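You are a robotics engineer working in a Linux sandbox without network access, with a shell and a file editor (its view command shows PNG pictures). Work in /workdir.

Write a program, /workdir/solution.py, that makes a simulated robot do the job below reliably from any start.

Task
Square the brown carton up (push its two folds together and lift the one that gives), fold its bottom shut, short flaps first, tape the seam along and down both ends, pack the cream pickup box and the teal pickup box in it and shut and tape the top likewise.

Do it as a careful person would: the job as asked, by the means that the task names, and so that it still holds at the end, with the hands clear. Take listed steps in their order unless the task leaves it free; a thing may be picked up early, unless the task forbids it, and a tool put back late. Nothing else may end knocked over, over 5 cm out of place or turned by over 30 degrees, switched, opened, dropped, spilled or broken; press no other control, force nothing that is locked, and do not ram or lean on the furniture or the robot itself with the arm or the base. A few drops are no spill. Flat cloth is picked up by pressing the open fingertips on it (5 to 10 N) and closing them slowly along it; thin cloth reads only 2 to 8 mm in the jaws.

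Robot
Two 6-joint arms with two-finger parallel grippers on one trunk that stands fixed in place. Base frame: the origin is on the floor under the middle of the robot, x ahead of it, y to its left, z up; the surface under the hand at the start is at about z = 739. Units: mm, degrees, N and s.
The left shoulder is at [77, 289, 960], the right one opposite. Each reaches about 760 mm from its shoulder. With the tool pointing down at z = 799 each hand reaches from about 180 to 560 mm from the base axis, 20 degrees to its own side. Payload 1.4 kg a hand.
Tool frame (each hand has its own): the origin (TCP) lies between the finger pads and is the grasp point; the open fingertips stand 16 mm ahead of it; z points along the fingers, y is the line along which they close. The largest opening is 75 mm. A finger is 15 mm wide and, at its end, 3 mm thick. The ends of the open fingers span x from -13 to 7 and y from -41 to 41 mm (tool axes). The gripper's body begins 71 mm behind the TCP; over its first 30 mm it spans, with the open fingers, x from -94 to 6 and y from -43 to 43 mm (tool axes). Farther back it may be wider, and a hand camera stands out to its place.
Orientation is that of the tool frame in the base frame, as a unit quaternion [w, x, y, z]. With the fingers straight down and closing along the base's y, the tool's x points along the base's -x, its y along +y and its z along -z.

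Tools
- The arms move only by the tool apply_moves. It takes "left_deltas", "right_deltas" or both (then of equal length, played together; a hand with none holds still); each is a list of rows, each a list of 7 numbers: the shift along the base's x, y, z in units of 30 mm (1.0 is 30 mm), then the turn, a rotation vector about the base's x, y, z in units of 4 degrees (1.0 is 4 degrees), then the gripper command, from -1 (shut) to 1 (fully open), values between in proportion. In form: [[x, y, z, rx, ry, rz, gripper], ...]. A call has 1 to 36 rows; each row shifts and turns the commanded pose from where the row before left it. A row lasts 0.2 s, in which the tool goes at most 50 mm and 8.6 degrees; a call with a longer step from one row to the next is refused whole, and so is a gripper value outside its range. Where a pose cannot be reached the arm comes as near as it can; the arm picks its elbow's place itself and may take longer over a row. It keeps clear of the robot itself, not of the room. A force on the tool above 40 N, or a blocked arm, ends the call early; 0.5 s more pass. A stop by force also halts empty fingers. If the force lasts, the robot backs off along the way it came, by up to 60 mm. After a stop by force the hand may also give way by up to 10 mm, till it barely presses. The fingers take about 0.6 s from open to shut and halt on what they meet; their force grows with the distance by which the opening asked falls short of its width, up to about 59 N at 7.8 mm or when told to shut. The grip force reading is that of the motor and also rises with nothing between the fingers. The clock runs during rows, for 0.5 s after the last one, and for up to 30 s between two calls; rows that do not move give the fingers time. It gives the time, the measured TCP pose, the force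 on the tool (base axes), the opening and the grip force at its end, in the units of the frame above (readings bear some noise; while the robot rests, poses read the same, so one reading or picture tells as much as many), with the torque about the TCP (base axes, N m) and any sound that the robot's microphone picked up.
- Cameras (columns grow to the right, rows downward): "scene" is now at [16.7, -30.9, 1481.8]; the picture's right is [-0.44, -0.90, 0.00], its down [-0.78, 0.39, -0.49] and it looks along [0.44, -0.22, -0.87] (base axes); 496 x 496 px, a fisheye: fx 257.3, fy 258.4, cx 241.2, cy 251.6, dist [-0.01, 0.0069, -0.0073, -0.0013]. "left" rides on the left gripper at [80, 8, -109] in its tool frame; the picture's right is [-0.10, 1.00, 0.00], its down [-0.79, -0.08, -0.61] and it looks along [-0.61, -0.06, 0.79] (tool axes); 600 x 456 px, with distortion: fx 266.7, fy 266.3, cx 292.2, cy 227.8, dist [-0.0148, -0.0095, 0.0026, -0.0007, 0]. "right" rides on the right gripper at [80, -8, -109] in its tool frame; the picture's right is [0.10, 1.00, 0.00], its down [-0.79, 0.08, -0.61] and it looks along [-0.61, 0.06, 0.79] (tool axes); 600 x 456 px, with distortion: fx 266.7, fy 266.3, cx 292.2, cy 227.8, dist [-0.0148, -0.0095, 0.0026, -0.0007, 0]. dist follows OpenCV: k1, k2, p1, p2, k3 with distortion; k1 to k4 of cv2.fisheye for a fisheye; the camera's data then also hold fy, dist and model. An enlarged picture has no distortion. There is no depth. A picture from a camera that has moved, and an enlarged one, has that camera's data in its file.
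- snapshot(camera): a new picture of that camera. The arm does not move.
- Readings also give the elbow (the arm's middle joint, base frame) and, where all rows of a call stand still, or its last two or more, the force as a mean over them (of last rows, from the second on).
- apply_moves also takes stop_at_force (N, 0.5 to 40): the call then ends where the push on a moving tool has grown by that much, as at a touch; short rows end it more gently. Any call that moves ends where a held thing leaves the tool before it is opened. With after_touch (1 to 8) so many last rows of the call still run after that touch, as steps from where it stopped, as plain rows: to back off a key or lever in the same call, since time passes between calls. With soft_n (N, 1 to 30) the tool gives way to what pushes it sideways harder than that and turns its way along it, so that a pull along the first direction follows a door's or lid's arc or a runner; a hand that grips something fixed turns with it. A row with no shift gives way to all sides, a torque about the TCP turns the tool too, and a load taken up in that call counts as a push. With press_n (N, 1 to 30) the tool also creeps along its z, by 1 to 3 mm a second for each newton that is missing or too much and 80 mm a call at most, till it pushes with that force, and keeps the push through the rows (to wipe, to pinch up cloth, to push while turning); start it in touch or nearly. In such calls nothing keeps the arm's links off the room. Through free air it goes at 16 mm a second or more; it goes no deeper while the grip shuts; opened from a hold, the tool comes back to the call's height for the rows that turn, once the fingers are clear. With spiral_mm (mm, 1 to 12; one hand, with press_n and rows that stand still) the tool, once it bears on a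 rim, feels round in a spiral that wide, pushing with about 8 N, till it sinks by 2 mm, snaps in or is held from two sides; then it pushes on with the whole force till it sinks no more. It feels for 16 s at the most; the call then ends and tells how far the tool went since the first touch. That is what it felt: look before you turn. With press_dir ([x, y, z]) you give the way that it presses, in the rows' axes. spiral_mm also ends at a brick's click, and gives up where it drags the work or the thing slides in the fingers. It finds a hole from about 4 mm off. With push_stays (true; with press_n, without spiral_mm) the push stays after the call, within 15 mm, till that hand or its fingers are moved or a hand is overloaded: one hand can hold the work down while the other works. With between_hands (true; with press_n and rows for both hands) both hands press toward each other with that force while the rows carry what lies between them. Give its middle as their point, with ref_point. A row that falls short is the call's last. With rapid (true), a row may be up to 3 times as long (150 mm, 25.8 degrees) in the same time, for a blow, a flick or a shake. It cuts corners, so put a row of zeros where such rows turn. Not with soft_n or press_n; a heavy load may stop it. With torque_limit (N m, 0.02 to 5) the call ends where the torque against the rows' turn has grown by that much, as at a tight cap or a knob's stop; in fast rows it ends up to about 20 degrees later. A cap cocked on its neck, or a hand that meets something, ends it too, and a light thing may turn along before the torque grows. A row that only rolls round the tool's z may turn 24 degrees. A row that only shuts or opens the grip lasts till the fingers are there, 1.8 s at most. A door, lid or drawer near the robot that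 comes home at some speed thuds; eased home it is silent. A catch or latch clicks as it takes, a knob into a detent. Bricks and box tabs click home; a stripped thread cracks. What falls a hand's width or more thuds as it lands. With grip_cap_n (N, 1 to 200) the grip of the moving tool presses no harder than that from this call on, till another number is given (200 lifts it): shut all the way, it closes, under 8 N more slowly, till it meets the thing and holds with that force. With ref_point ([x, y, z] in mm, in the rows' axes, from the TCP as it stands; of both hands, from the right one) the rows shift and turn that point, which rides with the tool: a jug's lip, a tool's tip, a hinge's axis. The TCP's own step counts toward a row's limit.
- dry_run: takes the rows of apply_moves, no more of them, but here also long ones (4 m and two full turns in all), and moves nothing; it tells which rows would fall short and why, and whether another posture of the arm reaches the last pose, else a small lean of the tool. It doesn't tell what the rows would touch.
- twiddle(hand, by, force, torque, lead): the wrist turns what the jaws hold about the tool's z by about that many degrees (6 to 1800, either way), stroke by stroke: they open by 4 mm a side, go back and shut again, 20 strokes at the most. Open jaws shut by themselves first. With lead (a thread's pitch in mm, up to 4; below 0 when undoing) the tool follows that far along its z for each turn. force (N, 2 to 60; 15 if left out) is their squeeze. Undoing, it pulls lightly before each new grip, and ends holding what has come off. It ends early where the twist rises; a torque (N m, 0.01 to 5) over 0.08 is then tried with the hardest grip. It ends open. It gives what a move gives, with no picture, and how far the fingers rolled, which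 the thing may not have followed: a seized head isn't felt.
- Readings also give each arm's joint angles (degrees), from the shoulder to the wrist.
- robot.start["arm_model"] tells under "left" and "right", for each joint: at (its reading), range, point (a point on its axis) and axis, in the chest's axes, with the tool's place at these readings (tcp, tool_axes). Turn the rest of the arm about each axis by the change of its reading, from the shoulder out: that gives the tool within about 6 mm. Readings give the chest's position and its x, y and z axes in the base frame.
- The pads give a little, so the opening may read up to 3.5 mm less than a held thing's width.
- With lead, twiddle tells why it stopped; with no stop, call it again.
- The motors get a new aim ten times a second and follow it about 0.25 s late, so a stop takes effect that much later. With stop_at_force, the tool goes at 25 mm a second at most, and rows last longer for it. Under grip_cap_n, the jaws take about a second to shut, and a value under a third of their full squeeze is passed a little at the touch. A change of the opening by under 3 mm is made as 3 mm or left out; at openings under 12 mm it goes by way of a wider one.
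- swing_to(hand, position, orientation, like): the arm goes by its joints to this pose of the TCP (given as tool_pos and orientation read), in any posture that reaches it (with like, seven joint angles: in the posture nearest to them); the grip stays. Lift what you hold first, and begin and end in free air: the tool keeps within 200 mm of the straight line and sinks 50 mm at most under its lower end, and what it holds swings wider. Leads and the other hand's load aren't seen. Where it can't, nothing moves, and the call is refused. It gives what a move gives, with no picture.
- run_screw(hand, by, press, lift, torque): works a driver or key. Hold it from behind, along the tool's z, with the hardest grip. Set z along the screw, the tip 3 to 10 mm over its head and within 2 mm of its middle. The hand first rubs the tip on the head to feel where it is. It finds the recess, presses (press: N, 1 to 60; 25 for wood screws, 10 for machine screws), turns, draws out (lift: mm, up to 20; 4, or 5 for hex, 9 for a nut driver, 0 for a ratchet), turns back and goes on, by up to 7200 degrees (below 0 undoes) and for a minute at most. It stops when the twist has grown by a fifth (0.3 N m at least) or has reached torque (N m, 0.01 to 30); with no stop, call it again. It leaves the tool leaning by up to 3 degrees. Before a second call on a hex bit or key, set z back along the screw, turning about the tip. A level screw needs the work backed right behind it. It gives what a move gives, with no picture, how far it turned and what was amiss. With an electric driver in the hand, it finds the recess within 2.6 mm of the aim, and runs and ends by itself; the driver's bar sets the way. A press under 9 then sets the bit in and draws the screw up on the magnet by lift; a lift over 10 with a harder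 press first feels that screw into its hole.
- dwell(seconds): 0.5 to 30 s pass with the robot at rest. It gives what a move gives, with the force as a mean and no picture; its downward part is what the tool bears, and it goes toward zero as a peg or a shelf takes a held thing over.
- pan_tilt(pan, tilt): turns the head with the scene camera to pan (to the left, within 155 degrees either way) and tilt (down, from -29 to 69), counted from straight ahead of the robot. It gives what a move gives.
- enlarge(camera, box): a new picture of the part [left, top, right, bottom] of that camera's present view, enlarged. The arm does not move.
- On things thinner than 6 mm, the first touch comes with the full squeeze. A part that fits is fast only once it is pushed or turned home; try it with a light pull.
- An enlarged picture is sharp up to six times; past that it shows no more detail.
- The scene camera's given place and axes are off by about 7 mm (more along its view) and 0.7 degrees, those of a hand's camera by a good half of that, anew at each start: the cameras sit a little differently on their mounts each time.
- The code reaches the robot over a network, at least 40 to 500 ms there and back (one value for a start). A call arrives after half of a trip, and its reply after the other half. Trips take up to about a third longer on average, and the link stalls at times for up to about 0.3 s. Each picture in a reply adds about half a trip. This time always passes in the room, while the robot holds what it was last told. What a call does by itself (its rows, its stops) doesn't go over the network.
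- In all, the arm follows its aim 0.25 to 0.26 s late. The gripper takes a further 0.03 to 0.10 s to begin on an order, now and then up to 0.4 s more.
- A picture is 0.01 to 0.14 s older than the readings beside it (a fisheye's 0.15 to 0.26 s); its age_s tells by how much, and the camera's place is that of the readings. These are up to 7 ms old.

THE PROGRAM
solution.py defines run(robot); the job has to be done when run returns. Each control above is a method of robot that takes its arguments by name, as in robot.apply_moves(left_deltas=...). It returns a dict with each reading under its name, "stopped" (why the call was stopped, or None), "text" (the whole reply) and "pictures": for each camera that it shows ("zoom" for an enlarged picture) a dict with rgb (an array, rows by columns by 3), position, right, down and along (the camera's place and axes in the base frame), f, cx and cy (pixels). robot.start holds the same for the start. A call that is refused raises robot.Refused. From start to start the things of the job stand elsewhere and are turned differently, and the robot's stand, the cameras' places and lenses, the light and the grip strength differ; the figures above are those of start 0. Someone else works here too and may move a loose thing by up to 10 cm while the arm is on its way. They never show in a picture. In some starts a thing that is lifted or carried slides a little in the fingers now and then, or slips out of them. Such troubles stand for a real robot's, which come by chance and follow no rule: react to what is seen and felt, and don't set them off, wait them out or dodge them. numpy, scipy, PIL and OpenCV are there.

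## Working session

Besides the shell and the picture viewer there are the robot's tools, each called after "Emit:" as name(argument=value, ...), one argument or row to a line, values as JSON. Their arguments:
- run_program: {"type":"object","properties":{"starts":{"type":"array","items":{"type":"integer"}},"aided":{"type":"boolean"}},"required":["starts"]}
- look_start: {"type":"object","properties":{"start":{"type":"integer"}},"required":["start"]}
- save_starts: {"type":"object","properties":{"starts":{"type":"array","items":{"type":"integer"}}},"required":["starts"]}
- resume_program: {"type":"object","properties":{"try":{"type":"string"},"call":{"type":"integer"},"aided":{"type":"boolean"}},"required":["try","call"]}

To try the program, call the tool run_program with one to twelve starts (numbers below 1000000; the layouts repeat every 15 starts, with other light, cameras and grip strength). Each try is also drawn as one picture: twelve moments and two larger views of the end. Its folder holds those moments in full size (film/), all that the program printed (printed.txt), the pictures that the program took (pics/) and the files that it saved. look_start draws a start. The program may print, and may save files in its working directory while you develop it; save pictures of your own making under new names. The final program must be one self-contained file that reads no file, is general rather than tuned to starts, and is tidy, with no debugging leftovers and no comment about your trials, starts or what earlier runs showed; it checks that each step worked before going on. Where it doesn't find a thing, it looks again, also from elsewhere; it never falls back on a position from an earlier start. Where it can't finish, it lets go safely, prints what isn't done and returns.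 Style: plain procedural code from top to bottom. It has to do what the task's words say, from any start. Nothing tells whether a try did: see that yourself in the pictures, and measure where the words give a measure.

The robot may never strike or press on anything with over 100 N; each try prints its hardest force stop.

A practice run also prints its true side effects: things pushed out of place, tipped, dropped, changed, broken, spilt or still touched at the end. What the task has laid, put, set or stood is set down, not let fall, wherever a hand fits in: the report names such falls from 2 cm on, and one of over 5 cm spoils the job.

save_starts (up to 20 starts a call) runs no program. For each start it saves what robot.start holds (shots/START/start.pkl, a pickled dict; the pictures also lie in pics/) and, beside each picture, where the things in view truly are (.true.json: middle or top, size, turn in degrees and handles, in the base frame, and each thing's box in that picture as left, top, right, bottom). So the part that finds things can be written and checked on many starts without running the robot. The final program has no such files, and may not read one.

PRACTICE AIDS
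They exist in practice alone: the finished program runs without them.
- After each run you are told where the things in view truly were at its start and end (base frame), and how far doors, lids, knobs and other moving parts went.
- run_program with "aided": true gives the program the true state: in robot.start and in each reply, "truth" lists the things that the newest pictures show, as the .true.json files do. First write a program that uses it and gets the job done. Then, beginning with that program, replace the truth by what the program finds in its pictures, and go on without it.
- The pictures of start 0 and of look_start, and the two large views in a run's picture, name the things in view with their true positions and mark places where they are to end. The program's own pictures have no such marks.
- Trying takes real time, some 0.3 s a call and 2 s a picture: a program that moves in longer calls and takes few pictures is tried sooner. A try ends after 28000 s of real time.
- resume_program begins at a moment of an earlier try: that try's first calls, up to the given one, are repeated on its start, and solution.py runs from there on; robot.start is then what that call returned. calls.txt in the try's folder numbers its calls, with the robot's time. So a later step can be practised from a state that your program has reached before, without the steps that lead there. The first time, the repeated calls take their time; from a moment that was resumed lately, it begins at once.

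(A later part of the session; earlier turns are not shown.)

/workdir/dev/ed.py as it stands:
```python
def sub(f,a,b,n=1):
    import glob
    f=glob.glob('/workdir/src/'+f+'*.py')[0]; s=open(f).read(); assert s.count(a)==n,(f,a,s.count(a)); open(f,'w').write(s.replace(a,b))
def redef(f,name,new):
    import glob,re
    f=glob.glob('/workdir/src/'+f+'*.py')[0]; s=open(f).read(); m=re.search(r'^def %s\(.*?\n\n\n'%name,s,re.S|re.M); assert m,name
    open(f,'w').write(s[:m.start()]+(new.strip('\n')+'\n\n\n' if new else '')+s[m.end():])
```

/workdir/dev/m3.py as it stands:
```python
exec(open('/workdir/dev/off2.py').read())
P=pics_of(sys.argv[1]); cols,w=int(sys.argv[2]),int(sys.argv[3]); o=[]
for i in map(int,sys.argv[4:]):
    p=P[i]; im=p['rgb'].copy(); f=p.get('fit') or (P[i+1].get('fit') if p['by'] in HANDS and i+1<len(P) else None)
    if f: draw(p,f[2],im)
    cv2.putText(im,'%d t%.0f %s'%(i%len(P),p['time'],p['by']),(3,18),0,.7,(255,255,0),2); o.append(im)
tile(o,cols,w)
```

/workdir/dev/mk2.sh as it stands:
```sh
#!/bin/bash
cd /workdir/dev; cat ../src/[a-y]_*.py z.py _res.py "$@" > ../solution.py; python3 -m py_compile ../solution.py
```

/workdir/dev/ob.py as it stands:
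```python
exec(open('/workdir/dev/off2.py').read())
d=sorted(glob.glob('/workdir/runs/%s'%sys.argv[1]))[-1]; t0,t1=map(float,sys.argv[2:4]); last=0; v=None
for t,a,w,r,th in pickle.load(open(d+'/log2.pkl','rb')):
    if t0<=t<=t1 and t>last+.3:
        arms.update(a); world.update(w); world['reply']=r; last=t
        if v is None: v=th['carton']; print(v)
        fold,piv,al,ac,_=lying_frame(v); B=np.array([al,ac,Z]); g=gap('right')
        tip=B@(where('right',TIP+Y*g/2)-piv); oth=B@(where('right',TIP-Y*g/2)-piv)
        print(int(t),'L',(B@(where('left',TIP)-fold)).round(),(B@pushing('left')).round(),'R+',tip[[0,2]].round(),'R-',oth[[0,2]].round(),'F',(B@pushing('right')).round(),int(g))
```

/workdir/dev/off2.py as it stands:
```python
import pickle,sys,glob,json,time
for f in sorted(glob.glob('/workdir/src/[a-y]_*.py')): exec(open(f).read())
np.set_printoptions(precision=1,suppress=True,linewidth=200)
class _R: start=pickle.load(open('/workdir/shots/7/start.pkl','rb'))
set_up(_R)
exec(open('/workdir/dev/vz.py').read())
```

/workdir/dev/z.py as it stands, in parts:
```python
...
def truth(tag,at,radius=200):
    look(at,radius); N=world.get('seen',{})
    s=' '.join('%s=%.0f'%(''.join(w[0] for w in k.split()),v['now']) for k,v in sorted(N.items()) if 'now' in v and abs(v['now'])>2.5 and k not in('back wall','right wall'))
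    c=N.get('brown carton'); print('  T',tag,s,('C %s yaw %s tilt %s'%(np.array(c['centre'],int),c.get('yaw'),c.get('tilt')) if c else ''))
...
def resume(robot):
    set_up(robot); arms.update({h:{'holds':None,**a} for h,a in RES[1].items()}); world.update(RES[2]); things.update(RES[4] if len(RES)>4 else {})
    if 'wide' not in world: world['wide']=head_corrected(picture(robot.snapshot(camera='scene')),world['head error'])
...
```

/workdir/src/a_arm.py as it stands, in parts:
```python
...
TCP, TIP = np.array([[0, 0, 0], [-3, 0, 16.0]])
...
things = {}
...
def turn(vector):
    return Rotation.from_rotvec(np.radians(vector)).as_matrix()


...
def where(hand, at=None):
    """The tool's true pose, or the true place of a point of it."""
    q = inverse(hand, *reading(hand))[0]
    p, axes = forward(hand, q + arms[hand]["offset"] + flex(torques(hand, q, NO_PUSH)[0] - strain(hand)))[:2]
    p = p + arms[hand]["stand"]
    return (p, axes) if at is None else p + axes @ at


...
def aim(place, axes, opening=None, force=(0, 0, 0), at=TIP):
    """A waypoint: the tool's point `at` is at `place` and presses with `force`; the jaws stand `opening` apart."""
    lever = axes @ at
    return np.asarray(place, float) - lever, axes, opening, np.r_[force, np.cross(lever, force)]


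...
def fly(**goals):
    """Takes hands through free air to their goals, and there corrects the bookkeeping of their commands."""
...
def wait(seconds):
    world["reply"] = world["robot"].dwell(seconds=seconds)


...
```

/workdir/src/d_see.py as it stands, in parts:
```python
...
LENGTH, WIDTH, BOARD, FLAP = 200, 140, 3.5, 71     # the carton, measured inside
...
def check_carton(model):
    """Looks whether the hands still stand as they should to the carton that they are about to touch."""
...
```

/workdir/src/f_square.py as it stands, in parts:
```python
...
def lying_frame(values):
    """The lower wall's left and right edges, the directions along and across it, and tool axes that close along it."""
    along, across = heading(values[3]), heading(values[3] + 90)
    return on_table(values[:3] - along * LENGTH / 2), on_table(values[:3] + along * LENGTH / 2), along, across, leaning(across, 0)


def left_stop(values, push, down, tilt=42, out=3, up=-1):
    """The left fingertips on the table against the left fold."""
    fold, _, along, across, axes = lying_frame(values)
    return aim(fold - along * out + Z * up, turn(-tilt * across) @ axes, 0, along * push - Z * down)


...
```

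Emit:
resume_program(
  try="081_start10",
  call=145,
  aided=true,
)

```text
start 10: the program ran to its end; ended at 308 s after 24 calls; force stops 1, the hardest at 40 N; side effects: carton right is still touched; carton back is still touched; picture: runs/082_start10/film.png
truly, at the start (base frame, mm): brown carton middle [469.0, 242.0, 736.0], turned -109.0 degrees; cream pickup box middle [462.0, -88.0, 752.0], turned -40.0 degrees; brown carton inside top [431.0, 255.0, 808.0], turned -109.0 degrees; teal pickup box middle [635.0, -79.0, 752.0], turned -175.0 degrees; red jack plug middle [593.0, -466.0, 776.0], turned -88.0 degrees; yellow jack plug middle [590.0, -406.0, 776.0], turned -88.0 degrees; red tape gun middle [497.0, 569.0, 763.0], turned -2.0 degrees; brown carton left bottom flap middle [405.0, 295.0, 742.0], turned to 0.0 degrees (shut 90.0, open 0.0); brown carton front bottom flap middle [392.0, 268.0, 736.0], turned to 0.0 degrees (shut 90.0, open 0.0); brown carton left wall middle [478.0, 270.0, 742.0], turned to 2.0 degrees (shut 90.0, open 0.0)
truly, at the end (base frame, mm): brown carton middle [426.0, 38.0, 736.0], turned -91.0 degrees; brown carton inside top [387.0, 39.0, 808.0], turned -91.0 degrees; teal pickup box middle [574.0, -223.0, 752.0], turned -159.0 degrees; brown carton right wall middle [425.0, -14.0, 789.0], turned to 134.6 degrees (shut 90.0, open 0.0); brown carton back wall middle [429.0, 137.0, 839.0], turned to 45.4 degrees (shut 90.0, open 0.0); brown carton right bottom flap middle [348.0, -12.0, 789.0], turned to -0.0 degrees (shut 90.0, open 0.0); brown carton back bottom flap middle [347.0, 138.0, 839.0], turned to 0.0 degrees (shut 90.0, open 0.0); brown carton right top flap middle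 [503.0, -16.0, 789.0], turned to 0.0 degrees (shut 90.0, open 0.0); brown carton front bottom flap middle [345.0, 40.0, 737.0], turned to 1.1 degrees (shut 90.0, open 0.0); brown carton back top flap middle [510.0, 135.0, 839.0], turned to 0.0 degrees (shut 90.0, open 0.0); brown carton left wall middle [430.0, 189.0, 787.0], turned to 134.6 degrees (shut 90.0, open 0.0); brown carton front top flap middle [508.0, 36.0, 736.0], turned to 0.2 degrees (shut 90.0, open 0.0); brown carton left bottom flap middle [352.0, 190.0, 787.0], turned to 0.0 degrees (shut 90.0, open 0.0); brown carton left top flap middle [507.0, 187.0, 787.0], turned to 0.0 degrees (shut 90.0, open 0.0); red tape gun middle [487.0, 517.0, 763.0], turned -36.0 degrees; carton leaflet middle [757.0, 210.0, 867.0], turned -81.0 degrees
truly, parts that move: brown carton left bottom flap turns from 90 (shut) to 0 (open) degrees: 0 at the start, 0 to 0 on the way, 0 at the end; brown carton front bottom flap turns from 90 (shut) to 0 (open) degrees: 0 at the start, 0 to 1.1 on the way, 1.1 at the end; brown carton left wall turns from 90 (shut) to 0 (open) degrees: 2 at the start, 2 to 134.6 on the way, 134.6 at the end; brown carton left top flap turns from 90 (shut) to 0 (open) degrees: 0 at the start, 0 to 0 on the way, 0 at the end; brown carton back bottom flap turns from 90 (shut) to 0 (open) degrees: 0 at the start, 0 to 0 on the way, 0 at the end; brown carton front top flap turns from 90 (shut) to 0 (open) degrees: 0 at the start, 0 to 0.2 on the way, 0.2 at the end; brown carton back wall turns from 90 (shut) to 0 (open) degrees: 178 at the start, 45.4 to 178 on the way, 45.4 at the end; brown carton right bottom flap turns from 90 (shut) to 0 (open) degrees: -0 at the start, -0 to -0 on the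 way, -0 at the end
FAILED an arm stopped in row 10 (right hand): the force on the tool passed its limit at 40 N (the readings are from after the stop); the commanded pose is now the measured one
```

```bash
cd /workdir/dev; cut -c1-120 ../runs/082_start10/lines.txt | tail -22; python3 m3.py 082_start10 4 390 2 4 5 6 7 8 9 -1
```

```text
  T  lw=18 C [416  57 736] yaw -90.0 tilt 0
('back wall', [417.0, -76.0, 784.0])
  T  lw=18 C [416  57 736] yaw -90.0 tilt 0
('back wall', [417.0, -76.0, 784.0])
  T  lw=29 C [418  70 736] yaw -89.0 tilt 0
('back wall', [419.0, -53.0, 808.0])
  T  lw=41 C [418  69 741] yaw -89.0 tilt 3
('right wall', [421.0, -82.0, 796.0]) ('back wall', [420.0, -31.0, 843.0])
  T  lw=55 C [418  68 742] yaw -89.0 tilt 3
('right wall', [421.0, -70.0, 808.0]) ('back wall', [419.0, -5.0, 864.0])
  T  lw=56 C [426  69 750] yaw -89.0 tilt 8
('right wall', [427.0, -63.0, 827.0]) ('back wall', [426.0, 8.0, 879.0])
  T  lw=65 C [433  68 752] yaw -91.0 tilt 8
('right wall', [431.0, -52.0, 835.0]) ('back wall', [431.0, 29.0, 890.0])
  T  lw=72 C [434  68 753] yaw -90.0 tilt 9
('right wall', [434.0, -42.0, 840.0]) ('back wall', [434.0, 48.0, 895.0])
  T  lw=111 C [433  67 737] yaw -91.0 tilt 1
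('right wall', [432.0, -10.0, 804.0]) ('back wall', [433.0, 116.0, 872.0])
  T  lw=111 C [432  66 736] yaw -90.0 tilt 0
('right wall', [432.0, -11.0, 804.0]) ('back wall', [433.0, 116.0, 871.0])
  !! t308 stopped in row 10 (right hand): the force on the tool passed its limit at 40 N (the readings are from after th
FAILED an arm stopped in row 10 (right hand): the force on the tool passed its limit at 40 N (the readings are from afte
```

View /workdir/m.png

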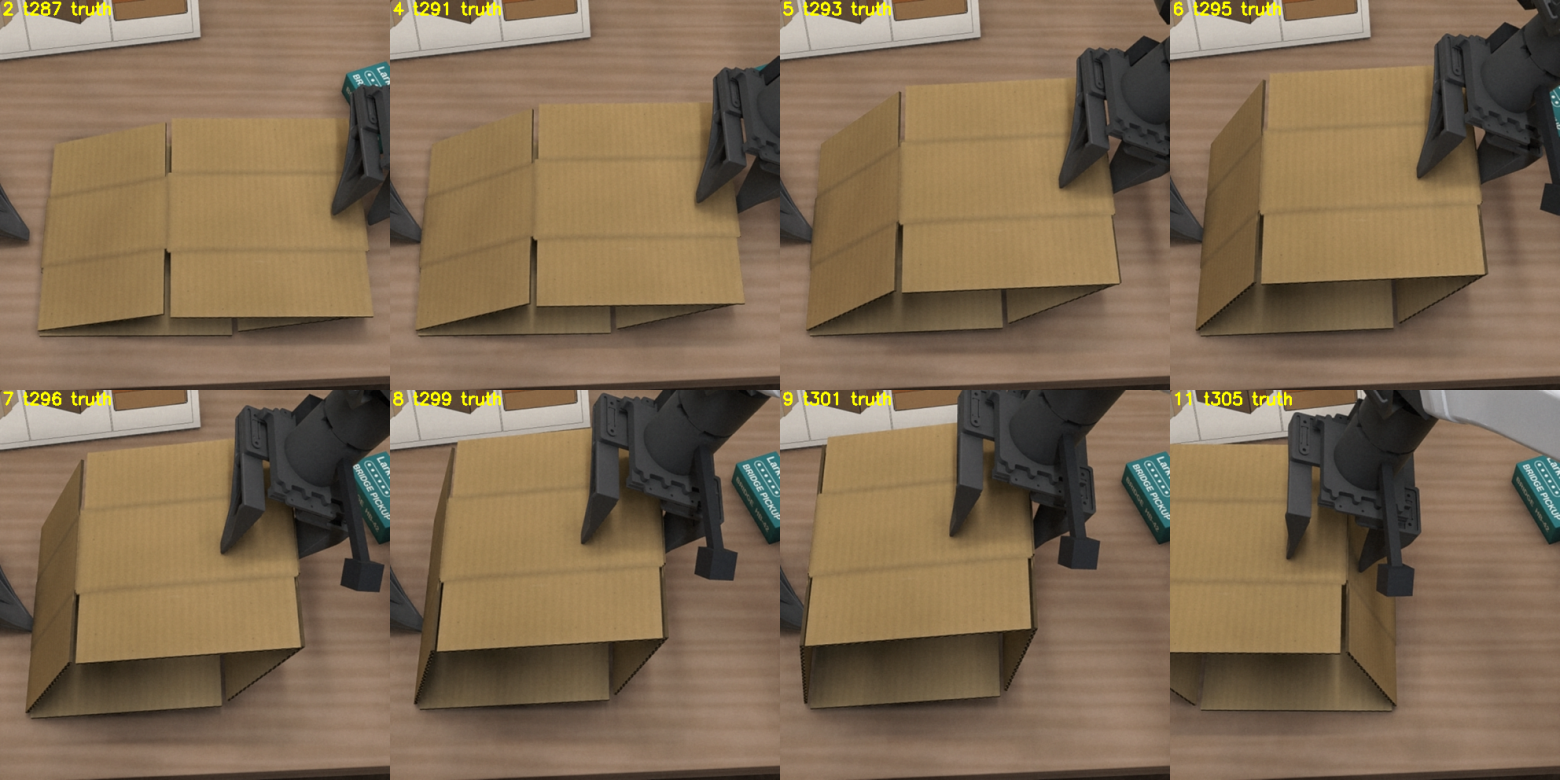

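```bash
cd /workdir/dev; cat > e.py <<'E'
from ed import *
redef('f','overbend','''
def overbend(values):
    """Swings the upper wall over past square, with its edge between the open right fingers, so that it springs back to square."""
    fold, pivot, along, across, axes = lying_frame(values)

    def astride(angle, push=0, down=0, up=0, out=0):
        corner = pivot + Z * BOARD + turn(-angle * across) @ along * WIDTH
        spot = corner + along * (out + 4 - 18 / np.tan(np.radians(max(angle, 75)))) + Z * (up - 16)
        return aim(spot, turn(16 * across) @ axes, 75, -along * push - Z * down, TIP - Y * 37.5)

    start = min(values[4], 95)
    fly(left=left_stop(values, 0, 0, 56, 25, 50), right=astride(start, up=50, out=25))
    check_carton(lying_carton)
    move(left_stop(values, 0, 0, 56, 10, 10), astride(start, up=2, out=15), speed=60)
    move(left=[left_stop(values, 0, 1, 56, 8), left_stop(values, 0, 4, 56, 6)], speed=15)
    pivot = pivot + along * min(0, (where("left", TIP) - fold) @ along + 5)
    move(right=astride(start + 2, 2), speed=30)
    for angle, push, down in ((35, 3, 0), (50, 4, 1), (65, 4, 2), (80, 4, 3), (95, 4, 4), (105, 3, 5), (114, 1, 6)):
        if angle > start:
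            move(left_stop(values, push, 4, 56, 6), astride(angle, push, down), speed=60)
    move(left=left_stop(values, 0, 0, 56, 130, 130))
    move(right=[astride(angle, 0, down) for angle, down in ((122, 7), (130, 7), (135, 9))], speed=15)
    wait(4)
    move(right=[astride(angle, 0, down, up) for angle, down, up in ((135, 4, 0), (120, 1, 3), (105, 0, 10), (95, 0, 30), (85, 0, 70))], speed=45)
''')
E
python3 e.py; cat > f17.py <<'E'
def main(robot):
    global move
    resume(robot); m0=move
    def move(*a,**k):
        m0(*a,**k); truth('',things['carton'][:3]+[0,-60,80],190)
    overbend(things['carton'])
E
./mk2.sh f17.py
```

```text
(no output)
```

Emit:
resume_program(
  try="081_start10",
  call=145,
  aided=true,
)

```text
start 10: the program ran to its end; ended at 320 s after 30 calls; force stops 0; side effects: none; picture: runs/083_start10/film.png
truly, at the start (base frame, mm): brown carton middle [469.0, 242.0, 736.0], turned -109.0 degrees; cream pickup box middle [462.0, -88.0, 752.0], turned -40.0 degrees; brown carton inside top [431.0, 255.0, 808.0], turned -109.0 degrees; teal pickup box middle [635.0, -79.0, 752.0], turned -175.0 degrees; red jack plug middle [593.0, -466.0, 776.0], turned -88.0 degrees; yellow jack plug middle [590.0, -406.0, 776.0], turned -88.0 degrees; red tape gun middle [497.0, 569.0, 763.0], turned -2.0 degrees; brown carton left bottom flap middle [405.0, 295.0, 742.0], turned to 0.0 degrees (shut 90.0, open 0.0); brown carton front bottom flap middle [392.0, 268.0, 736.0], turned to 0.0 degrees (shut 90.0, open 0.0); brown carton left wall middle [478.0, 270.0, 742.0], turned to 2.0 degrees (shut 90.0, open 0.0)
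truly, at the end (base frame, mm): brown carton middle [414.0, 65.0, 736.0], turned -88.0 degrees; cream pickup box middle [492.0, -278.0, 752.0], turned -40.0 degrees; teal pickup box middle [574.0, -223.0, 752.0], turned -159.0 degrees; brown carton back wall middle [414.0, 68.0, 880.0], turned to 89.0 degrees (shut 90.0, open 0.0); brown carton back bottom flap middle [333.0, 65.0, 880.0], turned to 0.0 degrees (shut 90.0, open 0.0); brown carton left wall middle [411.0, 168.0, 808.0], turned to 91.0 degrees (shut 90.0, open 0.0); brown carton back top flap middle [495.0, 70.0, 880.0], turned to 0.0 degrees (shut 90.0, open 0.0); brown carton right wall middle [418.0, -35.0, 808.0], turned to 91.0 degrees (shut 90.0, open 0.0); brown carton left top flap middle [488.0, 171.0, 808.0], turned to 0.0 degrees (shut 90.0, open 0.0); brown carton right bottom flap middle [340.0, -38.0, 808.0], turned to -0.0 degrees (shut 90.0, open 0.0); brown carton left bottom flap middle [333.0, 165.0, 808.0], turned to 0.0 degrees (shut 90.0, open 0.0); brown carton right top flap middle [495.0, -33.0, 808.0], turned to 0.0 degrees (shut 90.0, open 0.0); brown carton front bottom flap middle [333.0, 62.0, 736.0], turned to 0.1 degrees (shut 90.0, open 0.0); brown carton front top flap middle [495.0, 68.0, 736.0], turned to 0.2 degrees (shut 90.0, open 0.0); red tape gun middle [487.0, 517.0, 763.0], turned -36.0 degrees; carton leaflet middle [757.0, 210.0, 867.0], turned -81.0 degrees
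truly, parts that move: brown carton left bottom flap turns from 90 (shut) to 0 (open) degrees: 0 at the start, 0 to 0 on the way, 0 at the end; brown carton front bottom flap turns from 90 (shut) to 0 (open) degrees: 0 at the start, 0 to 0.1 on the way, 0.1 at the end; brown carton left wall turns from 90 (shut) to 0 (open) degrees: 2 at the start, 2 to 135 on the way, 91 at the end; brown carton right wall turns from 90 (shut) to 0 (open) degrees: 18.5 at the start, 18.5 to 135 on the way, 91 at the end; brown carton back wall turns from 90 (shut) to 0 (open) degrees: 161.5 at the start, 45 to 161.5 on the way, 89 at the end; brown carton right bottom flap turns from 90 (shut) to 0 (open) degrees: -0 at the start, -0 to -0 on the way, -0 at the end; brown carton left top flap turns from 90 (shut) to 0 (open) degrees: 0 at the start, 0 to 0 on the way, 0 at the end; brown carton right top flap turns from 90 (shut) to 0 (open) degrees: 0 at the start, 0 to 0 on the way, 0 at the end
[]
```

```bash
cd /workdir/dev; grep -E "^  T|!!" ../runs/083_start10/lines.txt | awk '{printf "%s y%s t%s; ",$2,$5,$NF}'; echo; python3 ob.py 083_start10 281 330; for s in 2 6; do grep -B7 "^Stopped" ../runs/081_start$s/lines.txt | cut -c1-80; done
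```

```text
lw=18 y57 t0; lw=18 y57 t0; lw=18 y57 t0; lw=20 y65 t0; lw=34 y64 t0; lw=52 y64 t0; lw=65 y64 t2; lw=82 y64 t2; lw=100 y64 t1; lw=109 y64 t1; lw=116 y64 t1; lw=115 y65 t0; lw=135 y64 t0; lw=91 y65 t0; 
[414.9  53.  721.9 -90.   21.2]
283 L [-23.  -3.  49.] [-0.  0.  1.] R+ [ 83. 103.] R- [156.  83.] F [0. 0. 2.] 75
286 L [-10.  -1.  10.] [-0. -0.  0.] R+ [73. 65.] R- [145.  44.] F [-0. -0. -1.] 75
288 L [-11.  -2.   2.] [ 2.  1. -5.] R+ [73. 65.] R- [145.  44.] F [-0. -0. -1.] 75
290 L [-11.  -2.   3.] [ 2.  1. -5.] R+ [52. 68.] R- [124.  47.] F [-3. -0. -2.] 75
292 L [-10.  -2.   3.] [ 6.  1. -6.] R+ [37. 94.] R- [109.  73.] F [-4. -0. -1.] 75
294 L [-10.  -2.   3.] [ 7.  1. -6.] R+ [  5. 120.] R- [77. 98.] F [-4. -0. -1.] 75
296 L [-10.  -2.   3.] [ 7.  1. -6.] R+ [-28. 141.] R- [ 43. 118.] F [-3. -0. -1.] 75
298 L [-10.  -2.   3.] [ 7.  1. -6.] R+ [-63. 152.] R- [  9. 129.] F [-3. -0. -2.] 75
300 L [-10.  -2.   3.] [ 7.  1. -6.] R+ [-97. 149.] R- [-25. 126.] F [-2. -0. -1.] 75
301 L [-11.  -2.   3.] [ 6.  1. -6.] R+ [-114.  141.] R- [-43. 119.] F [-2. -0. -2.] 75
303 L [-10.  -2.   3.] [ 4.  0. -6.] R+ [-129.  135.] R- [-57. 114.] F [-1.  0. -4.] 75
305 L [-131.   -0.  130.] [ 0.  0. -0.] R+ [-129.  135.] R- [-57. 113.] F [-1.  0. -4.] 75
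310 L [-131.   -0.  130.] [ 0.  0. -0.] R+ [-158.  107.] R- [-87.  85.] F [-0. -0. -7.] 75
320 L [-131.   -0.  130.] [ 0.  0. -0.] R+ [-64. 219.] R- [  8. 199.] F [-1.  0. -1.] 75
tape [39 39 38 35 39 41 43 46 48 49 49 49 50 51 52 54]
tape [22 32 35]
> t704 turn_over 
t704 #122 lying_gun 361 495 743 -35 0.60 
t704 #124 pickup_bo 529 -254 741 -0 97 53 34 0.78 
t708 #125 pickup_bo 529 -254 741 -0 97 53 34 0.79 
t710 #126 pickup_bo 529 -254 741 -0 97 53 34 0.78 
Stopped, because the cream box was lost from sight. Not done: packing the boxes;
t317 #50 lying_car 410 53 739 -91 9 0.36 lw=6
t317 #51 lying_gun 296 520 739 -37 0.49 
t317 #53 pickup_bo 517 -265 738 56 98 53 33 0.88 
t325 #54 pickup_bo 517 -265 738 56 98 53 33 0.81 
t325 #56 pickup_bo 517 -265 738 56 98 53 33 0.81 
t330 #57 pickup_bo 517 -265 738 56 98 53 33 0.80 
t332 #58 pickup_bo 517 -265 738 56 98 53 33 0.81 
Stopped, because the cream box was lost from sight. Not done: squaring the carto
```

```bash
cd /workdir; ls; wc src/*.py
```

```text
__pycache__
dev
m.png
pics
runs
shots
solution.py
src
src_073
start0
summ.py
  328  1938 13891 src/a_arm.py
  173  1168  9204 src/b_cam.py
  119   902  6912 src/c_fit.py
  244  1803 12726 src/d_see.py
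  260  1626 12391 src/e_take.py
  109   812  5691 src/f_square.py
  198  1266  9660 src/g_fold.py
  177  1053  7947 src/h_tape.py
   90   579  4280 src/i_pack.py
   44   131  1291 src/j_run.py
 1742 11278 83993 total
```

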